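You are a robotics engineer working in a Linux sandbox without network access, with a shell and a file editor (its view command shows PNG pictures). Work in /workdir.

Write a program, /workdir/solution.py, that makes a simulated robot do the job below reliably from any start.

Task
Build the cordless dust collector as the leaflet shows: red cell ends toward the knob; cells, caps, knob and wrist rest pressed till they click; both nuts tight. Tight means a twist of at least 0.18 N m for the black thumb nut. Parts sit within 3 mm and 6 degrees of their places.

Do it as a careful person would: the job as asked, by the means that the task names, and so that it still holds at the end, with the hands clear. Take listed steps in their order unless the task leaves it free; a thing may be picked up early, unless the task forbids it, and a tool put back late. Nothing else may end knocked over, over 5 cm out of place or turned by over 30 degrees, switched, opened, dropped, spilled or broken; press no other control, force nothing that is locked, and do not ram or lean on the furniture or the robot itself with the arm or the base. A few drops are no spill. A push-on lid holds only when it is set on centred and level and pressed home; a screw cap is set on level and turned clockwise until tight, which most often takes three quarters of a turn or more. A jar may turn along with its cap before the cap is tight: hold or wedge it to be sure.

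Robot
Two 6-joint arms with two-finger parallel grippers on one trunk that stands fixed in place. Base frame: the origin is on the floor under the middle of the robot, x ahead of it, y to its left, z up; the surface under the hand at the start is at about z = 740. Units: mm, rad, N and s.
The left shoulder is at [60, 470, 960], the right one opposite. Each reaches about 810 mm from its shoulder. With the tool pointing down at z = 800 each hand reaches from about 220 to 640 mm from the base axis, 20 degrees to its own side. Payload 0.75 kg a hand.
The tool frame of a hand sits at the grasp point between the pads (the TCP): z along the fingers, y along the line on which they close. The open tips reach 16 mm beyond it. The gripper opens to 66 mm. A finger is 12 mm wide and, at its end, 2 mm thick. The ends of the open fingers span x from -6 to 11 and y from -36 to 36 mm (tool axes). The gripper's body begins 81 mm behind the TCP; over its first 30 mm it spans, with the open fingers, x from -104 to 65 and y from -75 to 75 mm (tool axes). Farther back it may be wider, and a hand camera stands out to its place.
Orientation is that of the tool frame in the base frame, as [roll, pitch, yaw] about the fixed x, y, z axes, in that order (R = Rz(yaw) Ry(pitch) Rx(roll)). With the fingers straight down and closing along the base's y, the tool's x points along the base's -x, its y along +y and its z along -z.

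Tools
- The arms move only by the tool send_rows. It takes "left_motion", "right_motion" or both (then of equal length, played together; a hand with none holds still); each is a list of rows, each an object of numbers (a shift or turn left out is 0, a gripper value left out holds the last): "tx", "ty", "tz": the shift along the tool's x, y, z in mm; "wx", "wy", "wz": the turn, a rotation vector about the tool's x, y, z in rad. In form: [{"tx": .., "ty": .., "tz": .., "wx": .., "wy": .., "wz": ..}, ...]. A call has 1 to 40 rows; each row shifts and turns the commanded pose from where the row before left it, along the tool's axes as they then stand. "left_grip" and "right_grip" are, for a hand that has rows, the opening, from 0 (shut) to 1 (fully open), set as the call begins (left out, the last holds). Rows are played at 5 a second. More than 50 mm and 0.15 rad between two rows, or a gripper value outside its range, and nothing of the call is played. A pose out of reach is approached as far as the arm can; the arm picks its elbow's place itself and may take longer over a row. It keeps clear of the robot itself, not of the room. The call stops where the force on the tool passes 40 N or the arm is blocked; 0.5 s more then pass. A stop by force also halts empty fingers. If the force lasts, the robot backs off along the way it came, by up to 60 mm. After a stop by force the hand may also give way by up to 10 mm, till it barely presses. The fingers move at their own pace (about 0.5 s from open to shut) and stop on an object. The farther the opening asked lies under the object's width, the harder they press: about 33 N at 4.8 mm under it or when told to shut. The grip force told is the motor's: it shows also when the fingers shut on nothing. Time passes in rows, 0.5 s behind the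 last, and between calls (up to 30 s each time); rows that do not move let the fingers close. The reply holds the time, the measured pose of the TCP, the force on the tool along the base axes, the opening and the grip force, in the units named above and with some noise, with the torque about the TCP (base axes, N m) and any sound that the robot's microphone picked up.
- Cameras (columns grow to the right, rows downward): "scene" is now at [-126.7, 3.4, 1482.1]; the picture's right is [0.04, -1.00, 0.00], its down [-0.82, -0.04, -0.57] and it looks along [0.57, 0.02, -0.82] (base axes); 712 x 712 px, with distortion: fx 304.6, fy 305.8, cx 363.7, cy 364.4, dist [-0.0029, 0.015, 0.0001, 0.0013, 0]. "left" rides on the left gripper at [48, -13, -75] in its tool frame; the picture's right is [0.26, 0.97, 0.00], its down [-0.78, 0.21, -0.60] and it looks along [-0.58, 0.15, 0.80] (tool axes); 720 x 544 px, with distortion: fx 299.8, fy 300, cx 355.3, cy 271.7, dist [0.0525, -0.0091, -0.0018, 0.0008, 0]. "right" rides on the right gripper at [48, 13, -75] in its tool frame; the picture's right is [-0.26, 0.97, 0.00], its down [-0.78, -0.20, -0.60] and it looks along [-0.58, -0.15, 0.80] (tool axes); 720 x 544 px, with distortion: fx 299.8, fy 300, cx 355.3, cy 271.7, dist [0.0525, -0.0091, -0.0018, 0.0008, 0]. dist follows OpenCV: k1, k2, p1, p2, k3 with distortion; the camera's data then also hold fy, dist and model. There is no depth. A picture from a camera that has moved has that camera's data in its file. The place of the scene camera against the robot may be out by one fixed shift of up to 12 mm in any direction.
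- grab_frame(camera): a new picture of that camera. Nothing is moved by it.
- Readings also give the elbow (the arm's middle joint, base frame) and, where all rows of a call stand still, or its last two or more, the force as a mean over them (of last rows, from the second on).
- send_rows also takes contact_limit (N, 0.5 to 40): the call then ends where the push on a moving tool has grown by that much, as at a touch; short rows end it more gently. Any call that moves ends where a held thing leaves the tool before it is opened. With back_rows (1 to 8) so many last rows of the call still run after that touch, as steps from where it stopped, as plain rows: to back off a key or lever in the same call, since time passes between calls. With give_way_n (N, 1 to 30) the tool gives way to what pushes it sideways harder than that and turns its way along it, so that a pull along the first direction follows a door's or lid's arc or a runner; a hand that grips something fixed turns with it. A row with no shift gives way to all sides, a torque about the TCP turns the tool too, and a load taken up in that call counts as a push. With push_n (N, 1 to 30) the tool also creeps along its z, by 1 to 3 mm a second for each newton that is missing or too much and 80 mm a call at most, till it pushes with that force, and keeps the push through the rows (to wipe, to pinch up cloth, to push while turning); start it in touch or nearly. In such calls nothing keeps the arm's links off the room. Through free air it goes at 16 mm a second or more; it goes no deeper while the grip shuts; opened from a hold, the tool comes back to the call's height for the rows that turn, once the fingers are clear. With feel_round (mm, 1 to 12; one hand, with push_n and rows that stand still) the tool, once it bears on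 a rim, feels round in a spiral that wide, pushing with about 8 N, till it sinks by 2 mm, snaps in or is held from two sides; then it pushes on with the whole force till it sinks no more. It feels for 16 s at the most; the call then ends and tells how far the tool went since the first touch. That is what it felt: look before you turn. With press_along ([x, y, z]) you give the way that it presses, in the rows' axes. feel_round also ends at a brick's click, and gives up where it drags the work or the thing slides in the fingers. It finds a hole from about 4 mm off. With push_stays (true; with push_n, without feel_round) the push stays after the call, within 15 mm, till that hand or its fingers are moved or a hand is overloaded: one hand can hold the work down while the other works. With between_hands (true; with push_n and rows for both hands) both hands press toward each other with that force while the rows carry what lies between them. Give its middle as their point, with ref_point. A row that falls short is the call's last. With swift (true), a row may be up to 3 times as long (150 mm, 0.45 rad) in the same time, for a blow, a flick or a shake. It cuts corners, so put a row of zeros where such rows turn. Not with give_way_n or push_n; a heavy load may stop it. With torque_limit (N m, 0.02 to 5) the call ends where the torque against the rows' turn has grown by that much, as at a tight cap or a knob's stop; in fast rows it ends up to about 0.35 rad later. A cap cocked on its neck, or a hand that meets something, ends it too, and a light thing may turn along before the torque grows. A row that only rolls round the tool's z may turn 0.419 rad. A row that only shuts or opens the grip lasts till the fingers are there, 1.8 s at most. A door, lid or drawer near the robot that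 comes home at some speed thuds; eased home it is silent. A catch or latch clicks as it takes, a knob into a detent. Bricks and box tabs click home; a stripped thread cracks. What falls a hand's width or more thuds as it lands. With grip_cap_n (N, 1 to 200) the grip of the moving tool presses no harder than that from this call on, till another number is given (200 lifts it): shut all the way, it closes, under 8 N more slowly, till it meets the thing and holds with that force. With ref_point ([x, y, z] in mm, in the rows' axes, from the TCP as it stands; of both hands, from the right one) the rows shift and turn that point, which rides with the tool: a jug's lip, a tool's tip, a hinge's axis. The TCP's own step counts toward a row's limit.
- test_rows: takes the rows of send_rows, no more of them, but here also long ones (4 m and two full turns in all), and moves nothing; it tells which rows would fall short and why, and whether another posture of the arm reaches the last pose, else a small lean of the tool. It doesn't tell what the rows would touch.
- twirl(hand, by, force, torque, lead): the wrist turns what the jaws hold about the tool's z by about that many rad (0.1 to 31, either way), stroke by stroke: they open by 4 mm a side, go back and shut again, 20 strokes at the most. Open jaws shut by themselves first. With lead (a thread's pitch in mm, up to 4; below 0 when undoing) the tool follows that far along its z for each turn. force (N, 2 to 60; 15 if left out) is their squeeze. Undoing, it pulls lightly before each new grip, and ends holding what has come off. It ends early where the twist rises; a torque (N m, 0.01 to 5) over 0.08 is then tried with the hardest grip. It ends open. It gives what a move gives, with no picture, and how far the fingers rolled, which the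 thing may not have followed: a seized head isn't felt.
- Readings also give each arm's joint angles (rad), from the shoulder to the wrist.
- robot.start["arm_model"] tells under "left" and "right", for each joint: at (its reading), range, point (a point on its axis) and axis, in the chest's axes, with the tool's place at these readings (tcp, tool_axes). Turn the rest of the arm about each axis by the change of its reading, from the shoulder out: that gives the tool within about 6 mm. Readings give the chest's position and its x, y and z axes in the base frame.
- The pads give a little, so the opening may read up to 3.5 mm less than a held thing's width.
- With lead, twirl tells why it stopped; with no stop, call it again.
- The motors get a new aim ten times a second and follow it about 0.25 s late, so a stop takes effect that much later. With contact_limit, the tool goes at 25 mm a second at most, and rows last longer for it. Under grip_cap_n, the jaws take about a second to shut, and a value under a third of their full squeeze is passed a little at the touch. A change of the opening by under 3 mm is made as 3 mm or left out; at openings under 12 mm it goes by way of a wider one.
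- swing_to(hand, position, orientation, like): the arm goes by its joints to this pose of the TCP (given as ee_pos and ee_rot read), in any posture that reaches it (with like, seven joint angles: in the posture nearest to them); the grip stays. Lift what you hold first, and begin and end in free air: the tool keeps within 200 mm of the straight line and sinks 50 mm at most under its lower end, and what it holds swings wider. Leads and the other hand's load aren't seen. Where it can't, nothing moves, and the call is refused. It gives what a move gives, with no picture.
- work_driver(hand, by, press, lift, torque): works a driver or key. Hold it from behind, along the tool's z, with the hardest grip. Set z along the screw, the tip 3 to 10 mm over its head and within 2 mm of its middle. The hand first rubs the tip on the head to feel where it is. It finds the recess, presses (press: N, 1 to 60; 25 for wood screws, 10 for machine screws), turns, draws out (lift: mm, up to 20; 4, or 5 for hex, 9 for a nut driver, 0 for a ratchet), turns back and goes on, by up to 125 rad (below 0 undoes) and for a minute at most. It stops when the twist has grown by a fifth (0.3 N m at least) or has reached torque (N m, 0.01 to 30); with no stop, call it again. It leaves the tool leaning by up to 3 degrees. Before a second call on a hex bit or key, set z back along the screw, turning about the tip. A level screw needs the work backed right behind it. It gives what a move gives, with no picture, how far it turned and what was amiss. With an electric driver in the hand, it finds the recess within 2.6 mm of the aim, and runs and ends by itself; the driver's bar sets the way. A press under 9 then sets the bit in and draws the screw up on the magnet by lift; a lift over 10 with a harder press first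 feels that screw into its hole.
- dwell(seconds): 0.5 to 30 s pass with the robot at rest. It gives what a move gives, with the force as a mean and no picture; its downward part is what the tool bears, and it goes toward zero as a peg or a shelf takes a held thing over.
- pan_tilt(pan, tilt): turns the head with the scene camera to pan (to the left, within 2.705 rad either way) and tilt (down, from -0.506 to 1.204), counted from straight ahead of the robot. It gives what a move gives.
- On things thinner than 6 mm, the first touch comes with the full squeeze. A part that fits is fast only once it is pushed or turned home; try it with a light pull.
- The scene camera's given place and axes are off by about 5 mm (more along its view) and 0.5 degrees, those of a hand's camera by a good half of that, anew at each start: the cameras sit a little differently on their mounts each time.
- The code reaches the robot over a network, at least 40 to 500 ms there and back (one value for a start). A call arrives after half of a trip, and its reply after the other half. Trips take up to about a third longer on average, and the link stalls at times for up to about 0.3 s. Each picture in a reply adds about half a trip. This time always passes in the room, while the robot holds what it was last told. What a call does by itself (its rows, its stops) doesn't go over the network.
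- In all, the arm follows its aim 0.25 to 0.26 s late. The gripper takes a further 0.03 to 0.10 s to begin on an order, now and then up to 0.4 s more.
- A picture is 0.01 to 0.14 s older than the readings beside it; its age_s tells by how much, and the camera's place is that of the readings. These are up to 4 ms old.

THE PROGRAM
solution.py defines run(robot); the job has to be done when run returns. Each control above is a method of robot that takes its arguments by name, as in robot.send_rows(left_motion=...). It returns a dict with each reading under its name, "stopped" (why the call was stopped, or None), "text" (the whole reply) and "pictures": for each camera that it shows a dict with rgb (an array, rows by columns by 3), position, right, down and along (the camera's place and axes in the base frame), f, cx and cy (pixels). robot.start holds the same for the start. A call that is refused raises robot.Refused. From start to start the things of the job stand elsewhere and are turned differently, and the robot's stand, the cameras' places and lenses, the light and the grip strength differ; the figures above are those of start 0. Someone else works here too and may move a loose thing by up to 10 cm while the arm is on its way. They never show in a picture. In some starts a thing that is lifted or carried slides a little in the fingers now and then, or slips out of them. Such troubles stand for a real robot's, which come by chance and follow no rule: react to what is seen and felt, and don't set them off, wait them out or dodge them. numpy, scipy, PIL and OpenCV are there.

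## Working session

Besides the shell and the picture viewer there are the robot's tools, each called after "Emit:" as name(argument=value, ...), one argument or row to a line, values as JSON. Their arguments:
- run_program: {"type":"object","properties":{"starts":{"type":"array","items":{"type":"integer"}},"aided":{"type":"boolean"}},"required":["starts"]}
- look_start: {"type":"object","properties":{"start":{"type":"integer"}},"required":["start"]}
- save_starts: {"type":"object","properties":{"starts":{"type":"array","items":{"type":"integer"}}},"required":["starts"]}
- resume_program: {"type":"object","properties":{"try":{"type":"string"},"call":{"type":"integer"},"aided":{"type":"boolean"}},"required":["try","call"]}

Start 0 reads:
clock: 0.0
left_ee_pos: [280.7, 71.2, 1059.7]
left_ee_rot: [3.122, -0.011, 3.14]
left_wrist_force: [0.2, 0.3, 0.4]
left_ft_torque: [0.01, -0.01, 0.03]
left_opening: 66.0
left_finger_force: 0.1
left_joint angles: [1.065, 0.367, 0.0, 1.07, 0.002, 1.728, 1.061]
left_elbow: [139.0, 327.9, 1218.9]
right_ee_pos: [343.4, -238.2, 1062.7]
right_ee_rot: [-3.129, -0.016, -3.138]
right_wrist_force: [0.1, 0.0, -0.5]
right_ft_torque: [-0.04, 0.0, 0.0]
right_opening: 66.0
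right_finger_force: 0.0
right_joint angles: [0.686, 0.035, 0.0, 1.518, 0.0, 1.607, 0.681]
right_elbow: [114.9, -426.1, 1258.0]
chest position: [0.1, -0.1, 960.0]
chest axes: [[1.0, 0.0004, 0.0], [-0.0004, 1.0, 0.0], [0.0, 0.0, 1.0]]
head pan, tilt: [0.044, 0.969]
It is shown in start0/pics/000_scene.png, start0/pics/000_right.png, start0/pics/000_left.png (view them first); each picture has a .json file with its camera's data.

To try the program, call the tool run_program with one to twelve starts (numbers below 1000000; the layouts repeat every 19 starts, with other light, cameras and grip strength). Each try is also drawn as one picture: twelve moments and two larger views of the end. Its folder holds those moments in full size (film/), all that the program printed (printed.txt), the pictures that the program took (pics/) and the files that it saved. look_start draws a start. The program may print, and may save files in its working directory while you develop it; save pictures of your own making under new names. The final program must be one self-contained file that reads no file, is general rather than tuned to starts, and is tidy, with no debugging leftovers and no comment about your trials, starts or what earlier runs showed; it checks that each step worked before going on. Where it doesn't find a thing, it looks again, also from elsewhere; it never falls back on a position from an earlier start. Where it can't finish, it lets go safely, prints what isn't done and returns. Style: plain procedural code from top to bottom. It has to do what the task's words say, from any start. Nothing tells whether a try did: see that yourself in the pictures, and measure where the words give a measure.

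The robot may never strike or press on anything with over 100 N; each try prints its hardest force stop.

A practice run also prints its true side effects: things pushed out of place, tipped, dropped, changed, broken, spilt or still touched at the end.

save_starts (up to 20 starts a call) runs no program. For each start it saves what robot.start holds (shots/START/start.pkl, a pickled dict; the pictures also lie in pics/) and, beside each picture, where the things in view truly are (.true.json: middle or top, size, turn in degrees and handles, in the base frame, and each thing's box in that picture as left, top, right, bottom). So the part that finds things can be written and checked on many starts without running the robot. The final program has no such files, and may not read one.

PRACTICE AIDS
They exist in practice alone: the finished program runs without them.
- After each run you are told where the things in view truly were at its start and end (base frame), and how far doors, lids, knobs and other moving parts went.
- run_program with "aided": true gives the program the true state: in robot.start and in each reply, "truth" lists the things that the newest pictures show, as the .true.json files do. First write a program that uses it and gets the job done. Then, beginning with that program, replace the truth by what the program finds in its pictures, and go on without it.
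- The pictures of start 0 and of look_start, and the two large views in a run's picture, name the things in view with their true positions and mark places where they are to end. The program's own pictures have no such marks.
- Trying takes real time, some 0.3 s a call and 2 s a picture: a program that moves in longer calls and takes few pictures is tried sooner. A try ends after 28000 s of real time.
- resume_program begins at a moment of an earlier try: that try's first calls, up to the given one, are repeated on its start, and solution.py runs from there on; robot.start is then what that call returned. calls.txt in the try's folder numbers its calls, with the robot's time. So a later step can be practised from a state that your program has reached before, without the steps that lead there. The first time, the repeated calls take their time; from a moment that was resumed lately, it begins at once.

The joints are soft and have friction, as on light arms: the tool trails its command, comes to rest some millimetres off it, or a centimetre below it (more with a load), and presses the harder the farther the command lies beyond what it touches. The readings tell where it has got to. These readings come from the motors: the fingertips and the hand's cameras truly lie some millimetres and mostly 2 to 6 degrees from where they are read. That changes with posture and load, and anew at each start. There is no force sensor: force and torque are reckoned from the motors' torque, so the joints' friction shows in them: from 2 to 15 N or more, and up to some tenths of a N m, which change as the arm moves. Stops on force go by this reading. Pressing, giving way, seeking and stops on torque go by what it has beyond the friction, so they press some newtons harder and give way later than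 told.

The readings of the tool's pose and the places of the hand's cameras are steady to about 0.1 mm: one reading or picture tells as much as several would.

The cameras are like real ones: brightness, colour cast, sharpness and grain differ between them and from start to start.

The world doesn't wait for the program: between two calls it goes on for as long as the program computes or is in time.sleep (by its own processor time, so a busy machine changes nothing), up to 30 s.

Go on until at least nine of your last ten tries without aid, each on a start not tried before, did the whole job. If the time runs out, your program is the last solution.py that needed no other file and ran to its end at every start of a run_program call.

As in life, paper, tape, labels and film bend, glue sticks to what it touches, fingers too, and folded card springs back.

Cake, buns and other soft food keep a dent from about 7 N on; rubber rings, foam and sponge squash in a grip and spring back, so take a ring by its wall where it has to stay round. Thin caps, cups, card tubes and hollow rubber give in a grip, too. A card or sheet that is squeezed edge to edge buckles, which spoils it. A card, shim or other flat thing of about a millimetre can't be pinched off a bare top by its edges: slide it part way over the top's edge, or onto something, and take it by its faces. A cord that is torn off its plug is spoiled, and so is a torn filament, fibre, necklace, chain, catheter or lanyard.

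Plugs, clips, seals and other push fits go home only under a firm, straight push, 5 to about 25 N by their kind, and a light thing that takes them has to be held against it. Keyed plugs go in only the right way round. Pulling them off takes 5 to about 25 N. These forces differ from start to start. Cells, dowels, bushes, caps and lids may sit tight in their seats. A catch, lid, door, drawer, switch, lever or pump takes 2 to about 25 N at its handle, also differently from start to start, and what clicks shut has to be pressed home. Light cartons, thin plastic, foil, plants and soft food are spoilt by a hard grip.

```bash
cd /workdir; ls -laR . | head -50; cat start0/pics/*.json; nproc; free -g; python3 -V
```

```text
.:
total 16
drwxr-xr-x  4 agent agent 4096 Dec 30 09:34 .
drwxr-xr-x 22 root  root  4096 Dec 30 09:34 ..
drwxr-xr-x  2 agent agent 4096 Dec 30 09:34 pics
drwxr-xr-x  3 agent agent 4096 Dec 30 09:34 start0

./pics:
total 8
drwxr-xr-x 2 agent agent 4096 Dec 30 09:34 .
drwxr-xr-x 4 agent agent 4096 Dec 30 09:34 ..

./start0:
total 12
drwxr-xr-x 3 agent agent 4096 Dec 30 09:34 .
drwxr-xr-x 4 agent agent 4096 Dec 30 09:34 ..
drwxr-xr-x 2 agent agent 4096 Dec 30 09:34 pics

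./start0/pics:
total 1860
drwxr-xr-x 2 agent agent   4096 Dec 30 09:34 .
drwxr-xr-x 3 agent agent   4096 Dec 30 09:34 ..
-rw-r--r-- 1 agent agent    274 Jan  1  1970 000_left.json
-rw-r--r-- 1 agent agent 568946 Jan  1  1970 000_left.png
-rw-r--r-- 1 agent agent    276 Jan  1  1970 000_right.json
-rw-r--r-- 1 agent agent 552112 Jan  1  1970 000_right.png
-rw-r--r-- 1 agent agent    270 Jan  1  1970 000_scene.json
-rw-r--r-- 1 agent agent 759540 Jan  1  1970 000_scene.png
{"position": [233.5, 57.3, 1134.6], "right": [-0.2553, 0.9666, 0.0231], "down": [0.7825, 0.1926, 0.5921], "along": [0.5678, 0.1692, -0.8055], "f": 299.8, "cx": 355.3, "cy": 271.7, "fy": 300.0, "dist": [0.0525, -0.0091, -0.0018, 0.0008, 0], "model": "radial", "age_s": 0.023}{"position": [296.7, -223.9, 1138.7], "right": [0.2501, 0.9681, -0.0143], "down": [0.7863, -0.1945, 0.5863], "along": [0.5649, -0.1579, -0.81], "f": 299.8, "cx": 355.3, "cy": 271.7, "fy": 300.0, "dist": [0.0525, -0.0091, -0.0018, 0.0008, 0], "model": "radial", "age_s": 0.041}{"position": [-126.7, 3.4, 1482.1], "right": [0.0437, -0.999, 0.0], "down": [-0.8234, -0.036, -0.5664], "along": [0.5658, 0.0247, -0.8241], "f": 304.6, "cx": 363.7, "cy": 364.4, "fy": 305.8, "dist": [-0.0029, 0.015, 0.0001, 0.0013, 0], "model": "radial", "age_s": 0.042}2
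               total        used        free      shared  buff/cache   available
Mem:               3           0           3           0           0           3
Swap:              0           0           0
Python 3.13.15
```

View /workdir/start0/pics/000_scene.png

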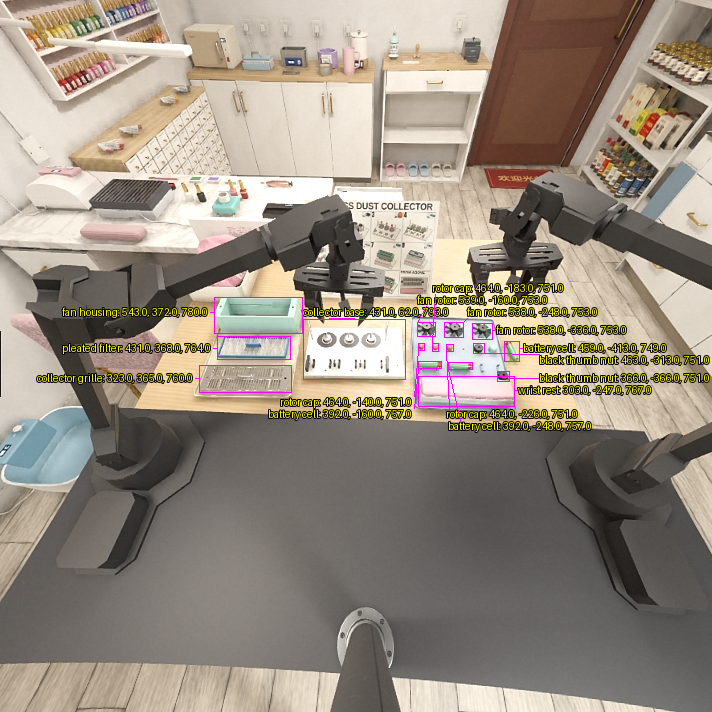

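View /workdir/start0/pics/000_right.png

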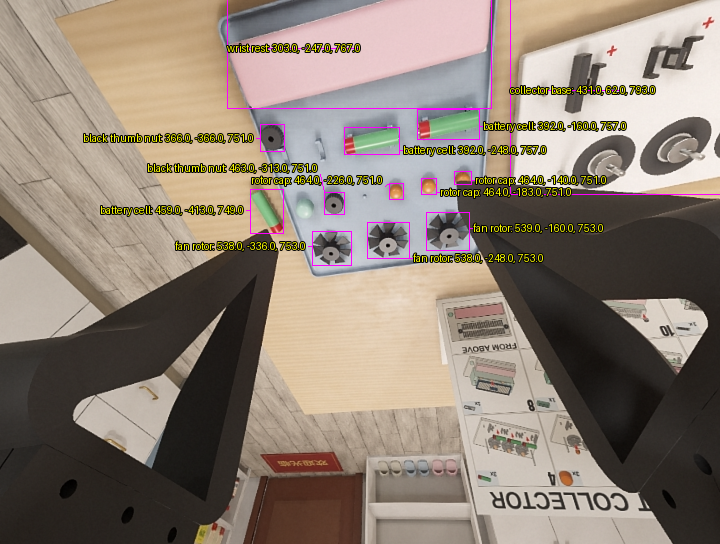

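View /workdir/start0/pics/000_left.png

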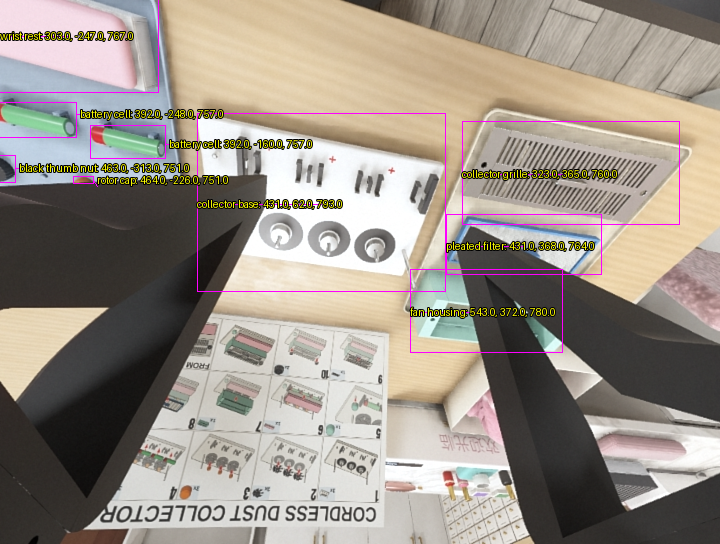

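Emit:
save_starts(
  starts=[0,1,2,3,4,5,6,7,8,9,10,11,12,13,14,15,16,17,18],
)

```text
shots/0: start.pkl, pics/000_scene.true.json, pics/000_right.true.json, pics/000_left.true.json
shots/1: start.pkl, pics/000_scene.true.json, pics/000_right.true.json, pics/000_left.true.json
shots/2: start.pkl, pics/000_scene.true.json, pics/000_right.true.json, pics/000_left.true.json
shots/3: start.pkl, pics/000_scene.true.json, pics/000_right.true.json, pics/000_left.true.json
shots/4: start.pkl, pics/000_scene.true.json, pics/000_right.true.json, pics/000_left.true.json
shots/5: start.pkl, pics/000_scene.true.json, pics/000_right.true.json, pics/000_left.true.json
shots/6: start.pkl, pics/000_scene.true.json, pics/000_right.true.json, pics/000_left.true.json
shots/7: start.pkl, pics/000_scene.true.json, pics/000_right.true.json, pics/000_left.true.json
shots/8: start.pkl, pics/000_scene.true.json, pics/000_right.true.json, pics/000_left.true.json
shots/9: start.pkl, pics/000_scene.true.json, pics/000_right.true.json, pics/000_left.true.json
shots/10: start.pkl, pics/000_scene.true.json, pics/000_right.true.json, pics/000_left.true.json
shots/11: start.pkl, pics/000_scene.true.json, pics/000_right.true.json, pics/000_left.true.json
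shots/12: start.pkl, pics/000_scene.true.json, pics/000_right.true.json, pics/000_left.true.json
shots/13: start.pkl, pics/000_scene.true.json, pics/000_right.true.json, pics/000_left.true.json
shots/14: start.pkl, pics/000_scene.true.json, pics/000_right.true.json, pics/000_left.true.json
shots/15: start.pkl, pics/000_scene.true.json, pics/000_right.true.json, pics/000_left.true.json
shots/16: start.pkl, pics/000_scene.true.json, pics/000_right.true.json, pics/000_left.true.json
shots/17: start.pkl, pics/000_scene.true.json, pics/000_right.true.json, pics/000_left.true.json
shots/18: start.pkl, pics/000_scene.true.json, pics/000_right.true.json, pics/000_left.true.json
```

```bash
cd /workdir; ls -la shots/0 shots/0/pics; cat shots/0/pics/000_scene.true.json; echo; python3 -c "
import pickle
d=pickle.load(open('shots/0/start.pkl','rb'))
for k,v in d.items():
    if k=='pictures':
        for c,p in v.items():
            print(c,{kk:(vv if kk!='rgb' else vv.shape) for kk,vv in p.items()})
    else: print(k,v)
"; pip list 2>/dev/null
```

```text
shots/0:
total 3800
drwxr-xr-x  3 agent agent    4096 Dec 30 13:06 .
drwxr-xr-x 21 agent agent    4096 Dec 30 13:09 ..
drwxr-xr-x  2 agent agent    4096 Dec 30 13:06 pics
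-rw-r--r--  1 agent agent 3875942 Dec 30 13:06 start.pkl

shots/0/pics:
total 1856
drwxr-xr-x 2 agent agent   4096 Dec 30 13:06 .
drwxr-xr-x 3 agent agent   4096 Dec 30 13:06 ..
-rw-r--r-- 1 agent agent    274 Jan  1  1970 000_left.json
-rw-r--r-- 1 agent agent 565311 Jan  1  1970 000_left.png
-rw-r--r-- 1 agent agent   2563 Jan  1  1970 000_left.true.json
-rw-r--r-- 1 agent agent    276 Jan  1  1970 000_right.json
-rw-r--r-- 1 agent agent 542520 Jan  1  1970 000_right.png
-rw-r--r-- 1 agent agent   2683 Jan  1  1970 000_right.true.json
-rw-r--r-- 1 agent agent    270 Jan  1  1970 000_scene.json
-rw-r--r-- 1 agent agent 752036 Jan  1  1970 000_scene.png
-rw-r--r-- 1 agent agent   2772 Jan  1  1970 000_scene.true.json
{"time_s": 0.0, "things": [{"name": "collector base", "centre": [431.0, 62.0, 793.0], "size": [290.0, 180.0, 107.0], "yaw": -88.0, "tilt": 0, "foot_top_z": [740.0, 847.0], "box": [303, 319, 405, 379]}, {"name": "fan rotor", "centre": [539.0, -160.0, 753.0], "size": [60.0, 62.0, 18.0], "yaw": -90.0, "tilt": 0, "foot_top_z": [744.0, 762.0], "box": [417, 322, 435, 336]}, {"name": "fan rotor", "centre": [538.0, -248.0, 753.0], "size": [60.0, 62.0, 18.0], "yaw": -90.0, "tilt": 0, "foot_top_z": [744.0, 762.0], "box": [444, 322, 463, 337]}, {"name": "fan rotor", "centre": [538.0, -336.0, 753.0], "size": [60.0, 62.0, 18.0], "yaw": -90.0, "tilt": 0, "foot_top_z": [744.0, 762.0], "box": [472, 323, 492, 339]}, {"name": "fan housing", "centre": [543.0, 372.0, 780.0], "size": [244.0, 85.0, 72.0], "yaw": -88.0, "tilt": 0, "foot_top_z": [744.0, 816.0], "box": [214, 297, 302, 333]}, {"name": "pleated filter", "centre": [431.0, 368.0, 764.0], "size": [204.0, 75.0, 24.0], "yaw": -88.0, "tilt": 0, "foot_top_z": [752.0, 776.0], "box": [217, 336, 290, 359]}, {"name": "collector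 grille", "centre": [323.0, 365.0, 760.0], "size": [244.0, 85.0, 17.0], "yaw": -88.0, "tilt": 0, "foot_top_z": [752.0, 769.0], "box": [199, 365, 291, 392]}, {"name": "rotor cap", "centre": [464.0, -140.0, 751.0], "size": [18.0, 18.0, 14.0], "yaw": -90.0, "tilt": 0, "foot_top_z": [744.0, 758.0], "box": [418, 343, 424, 350]}, {"name": "rotor cap", "centre": [464.0, -183.0, 751.0], "size": [18.0, 18.0, 14.0], "yaw": -90.0, "tilt": 0, "foot_top_z": [744.0, 758.0], "box": [432, 343, 438, 351]}, {"name": "rotor cap", "centre": [464.0, -226.0, 751.0], "size": [18.0, 18.0, 14.0], "yaw": -90.0, "tilt": 0, "foot_top_z": [744.0, 758.0], "box": [446, 344, 453, 351]}, {"name": "battery cell", "centre": [392.0, -160.0, 757.0], "size": [65.0, 18.0, 18.0], "yaw": -90.0, "tilt": 3, "foot_top_z": [747.0, 766.0], "box": [418, 361, 441, 368]}, {"name": "battery cell", "centre": [392.0, -248.0, 757.0], "size": [65.0, 18.0, 18.0], "yaw": -90.0, "tilt": 4, "foot_top_z": [747.0, 767.0], "box": [448, 362, 472, 369]}, {"name": "battery cell", "centre": [459.0, -413.0, 749.0], "size": [65.0, 18.0, 18.0], "yaw": 8.0, "tilt": 0, "foot_top_z": [740.0, 758.0], "box": [504, 341, 519, 361]}, {"name": "black thumb nut", "centre": [366.0, -366.0, 751.0], "size": [26.0, 26.0, 14.0], "yaw": -24.0, "tilt": 0, "foot_top_z": [744.0, 758.0], "box": [497, 371, 509, 381]}, {"name": "black thumb nut", "centre": [463.0, -313.0, 751.0], "size": [26.0, 26.0, 14.0], "yaw": -90.0, "tilt": 0, "foot_top_z": [744.0, 758.0], "box": [473, 343, 484, 353]}, {"name": "wrist rest", "centre": [303.0, -247.0, 767.0], "size": [244.0, 56.0, 46.0], "yaw": -90.0, "tilt": 0, "foot_top_z": [744.0, 790.0], "box": [418, 376, 514, 406]}]}
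stopped None
text clock: 0.0
left_ee_pos: [280.7, 71.2, 1059.7]
left_ee_rot: [3.122, -0.011, 3.14]
left_wrist_force: [0.2, 0.3, 0.4]
left_ft_torque: [0.01, -0.01, 0.03]
left_opening: 66.0
left_finger_force: 0.1
left_joint angles: [1.065, 0.367, 0.0, 1.07, 0.002, 1.728, 1.061]
left_elbow: [139.0, 327.9, 1218.9]
right_ee_pos: [343.4, -238.2, 1062.7]
right_ee_rot: [-3.129, -0.016, -3.138]
right_wrist_force: [0.1, 0.0, -0.5]
right_ft_torque: [-0.04, 0.0, 0.0]
right_opening: 66.0
right_finger_force: 0.0
right_joint angles: [0.686, 0.035, 0.0, 1.518, 0.0, 1.607, 0.681]
right_elbow: [114.9, -426.1, 1258.0]
chest position: [0.1, -0.1, 960.0]
chest axes: [[1.0, 0.0004, 0.0], [-0.0004, 1.0, 0.0], [0.0, 0.0, 1.0]]
head pan, tilt: [0.044, 0.969]
clock 0.0
left_ee_pos [280.7, 71.2, 1059.7]
left_ee_rot [3.122, -0.011, 3.14]
left_wrist_force [0.2, 0.3, 0.4]
left_ft_torque [0.01, -0.01, 0.03]
left_opening 66.0
left_finger_force 0.1
left_joint angles [1.065, 0.367, 0.0, 1.07, 0.002, 1.728, 1.061]
left_elbow [139.0, 327.9, 1218.9]
right_ee_pos [343.4, -238.2, 1062.7]
right_ee_rot [-3.129, -0.016, -3.138]
right_wrist_force [0.1, 0.0, -0.5]
right_ft_torque [-0.04, 0.0, 0.0]
right_opening 66.0
right_finger_force 0.0
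right_joint angles [0.686, 0.035, 0.0, 1.518, 0.0, 1.607, 0.681]
right_elbow [114.9, -426.1, 1258.0]
chest position [0.1, -0.1, 960.0]
chest axes [[1.0, 0.0004, 0.0], [-0.0004, 1.0, 0.0], [0.0, 0.0, 1.0]]
head pan, tilt [0.044, 0.969]
scene {'position': array([-126.7,    3.4, 1482.1]), 'right': array([ 0.0437, -0.999 ,  0.    ]), 'down': array([-0.8234, -0.036 , -0.5664]), 'along': array([ 0.5658,  0.0247, -0.8241]), 'f': 304.6, 'cx': 363.7, 'cy': 364.4, 'fy': 305.8, 'dist': array([-0.0029,  0.015 ,  0.0001,  0.0013,  0.    ]), 'model': 'radial', 'age_s': 0.042, 'rgb': (712, 712, 3)}
right {'position': array([ 296.7, -223.9, 1138.7]), 'right': array([ 0.2501,  0.9681, -0.0143]), 'down': array([ 0.7863, -0.1945,  0.5863]), 'along': array([ 0.5649, -0.1579, -0.81  ]), 'f': 299.8, 'cx': 355.3, 'cy': 271.7, 'fy': 300.0, 'dist': array([ 0.0525, -0.0091, -0.0018,  0.0008,  0.    ]), 'model': 'radial', 'age_s': 0.041, 'rgb': (544, 720, 3)}
left {'position': array([ 233.5,   57.3, 1134.6]), 'right': array([-0.2553,  0.9666,  0.0231]), 'down': array([0.7825, 0.1926, 0.5921]), 'along': array([ 0.5678,  0.1692, -0.8055]), 'f': 299.8, 'cx': 355.3, 'cy': 271.7, 'fy': 300.0, 'dist': array([ 0.0525, -0.0091, -0.0018,  0.0008,  0.    ]), 'model': 'radial', 'age_s': 0.023, 'rgb': (544, 720, 3)}
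arm_model {'left': {'at': [1.06483, 0.366, 0.00017, 1.06919, 0.0014, 1.72857, 1.06116], 'range': [[-3.05433, 3.05433], [-1.81514, 1.22173], [0.0, 0.0], [0.03491, 3.10669], [-3.05433, 3.05433], [-1.8326, 2.19911], [-3.05433, 3.05433]], 'point': [[60.0, 470.0, -48.0], [60.0, 470.0, 0.0], [60.0, 470.0, 0.0], [139.0, 327.5, 258.8], [235.0, 154.1, 285.9], [283.0, 67.5, 299.4], [281.8, 69.4, 194.7]], 'axis': [[0.0, 0.0, -1.0], [0.8747, 0.4847, 0.0], [0.0, 0.0, 0.0], [0.8747, 0.4847, 0.0], [-0.4802, 0.8667, -0.1353], [0.8748, 0.4845, -0.0013], [0.0119, -0.0187, 0.9998]], 'slides': [False, False, False, False, False, False, False], 'tcp': [280.7, 71.2, 99.7], 'tool_axes': [[-0.9999, 0.0029, 0.0111], [0.0031, 0.9998, 0.0187], [-0.0111, 0.0187, -0.9998]]}, 'right': {'at': [0.68522, 0.0356, 0.0, 1.51931, 0.0007, 1.60727, 0.68085], 'range': [[-3.05433, 3.05433], [-1.81514, 1.22173], [0.0, 0.0], [0.03491, 3.10669], [-3.05433, 3.05433], [-1.8326, 2.19911], [-3.05433, 3.05433]], 'point': [[60.0, -470.0, -48.1], [60.0, -470.0, 0.0], [60.0, -470.0, 0.0], [114.4, -425.6, 297.7], [269.2, -299.0, 300.9], [346.6, -235.7, 302.4], [344.9, -237.0, 197.7]], 'axis': [[0.0, 0.0, 1.0], [-0.6329, 0.7742, 0.0], [0.0, 0.0, 0.0], [-0.6329, 0.7742, 0.0], [0.7741, 0.6328, 0.0158], [-0.6329, 0.7742, 0.0007], [-0.0165, -0.0125, -0.9998]], 'slides': [False, False, False, False, False, False, False], 'tcp': [343.4, -238.2, 102.7], 'tool_axes': [[-0.9999, -0.0036, 0.0157], [-0.0038, 0.9999, -0.0124], [-0.0157, -0.0125, -0.9998]]}}
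```

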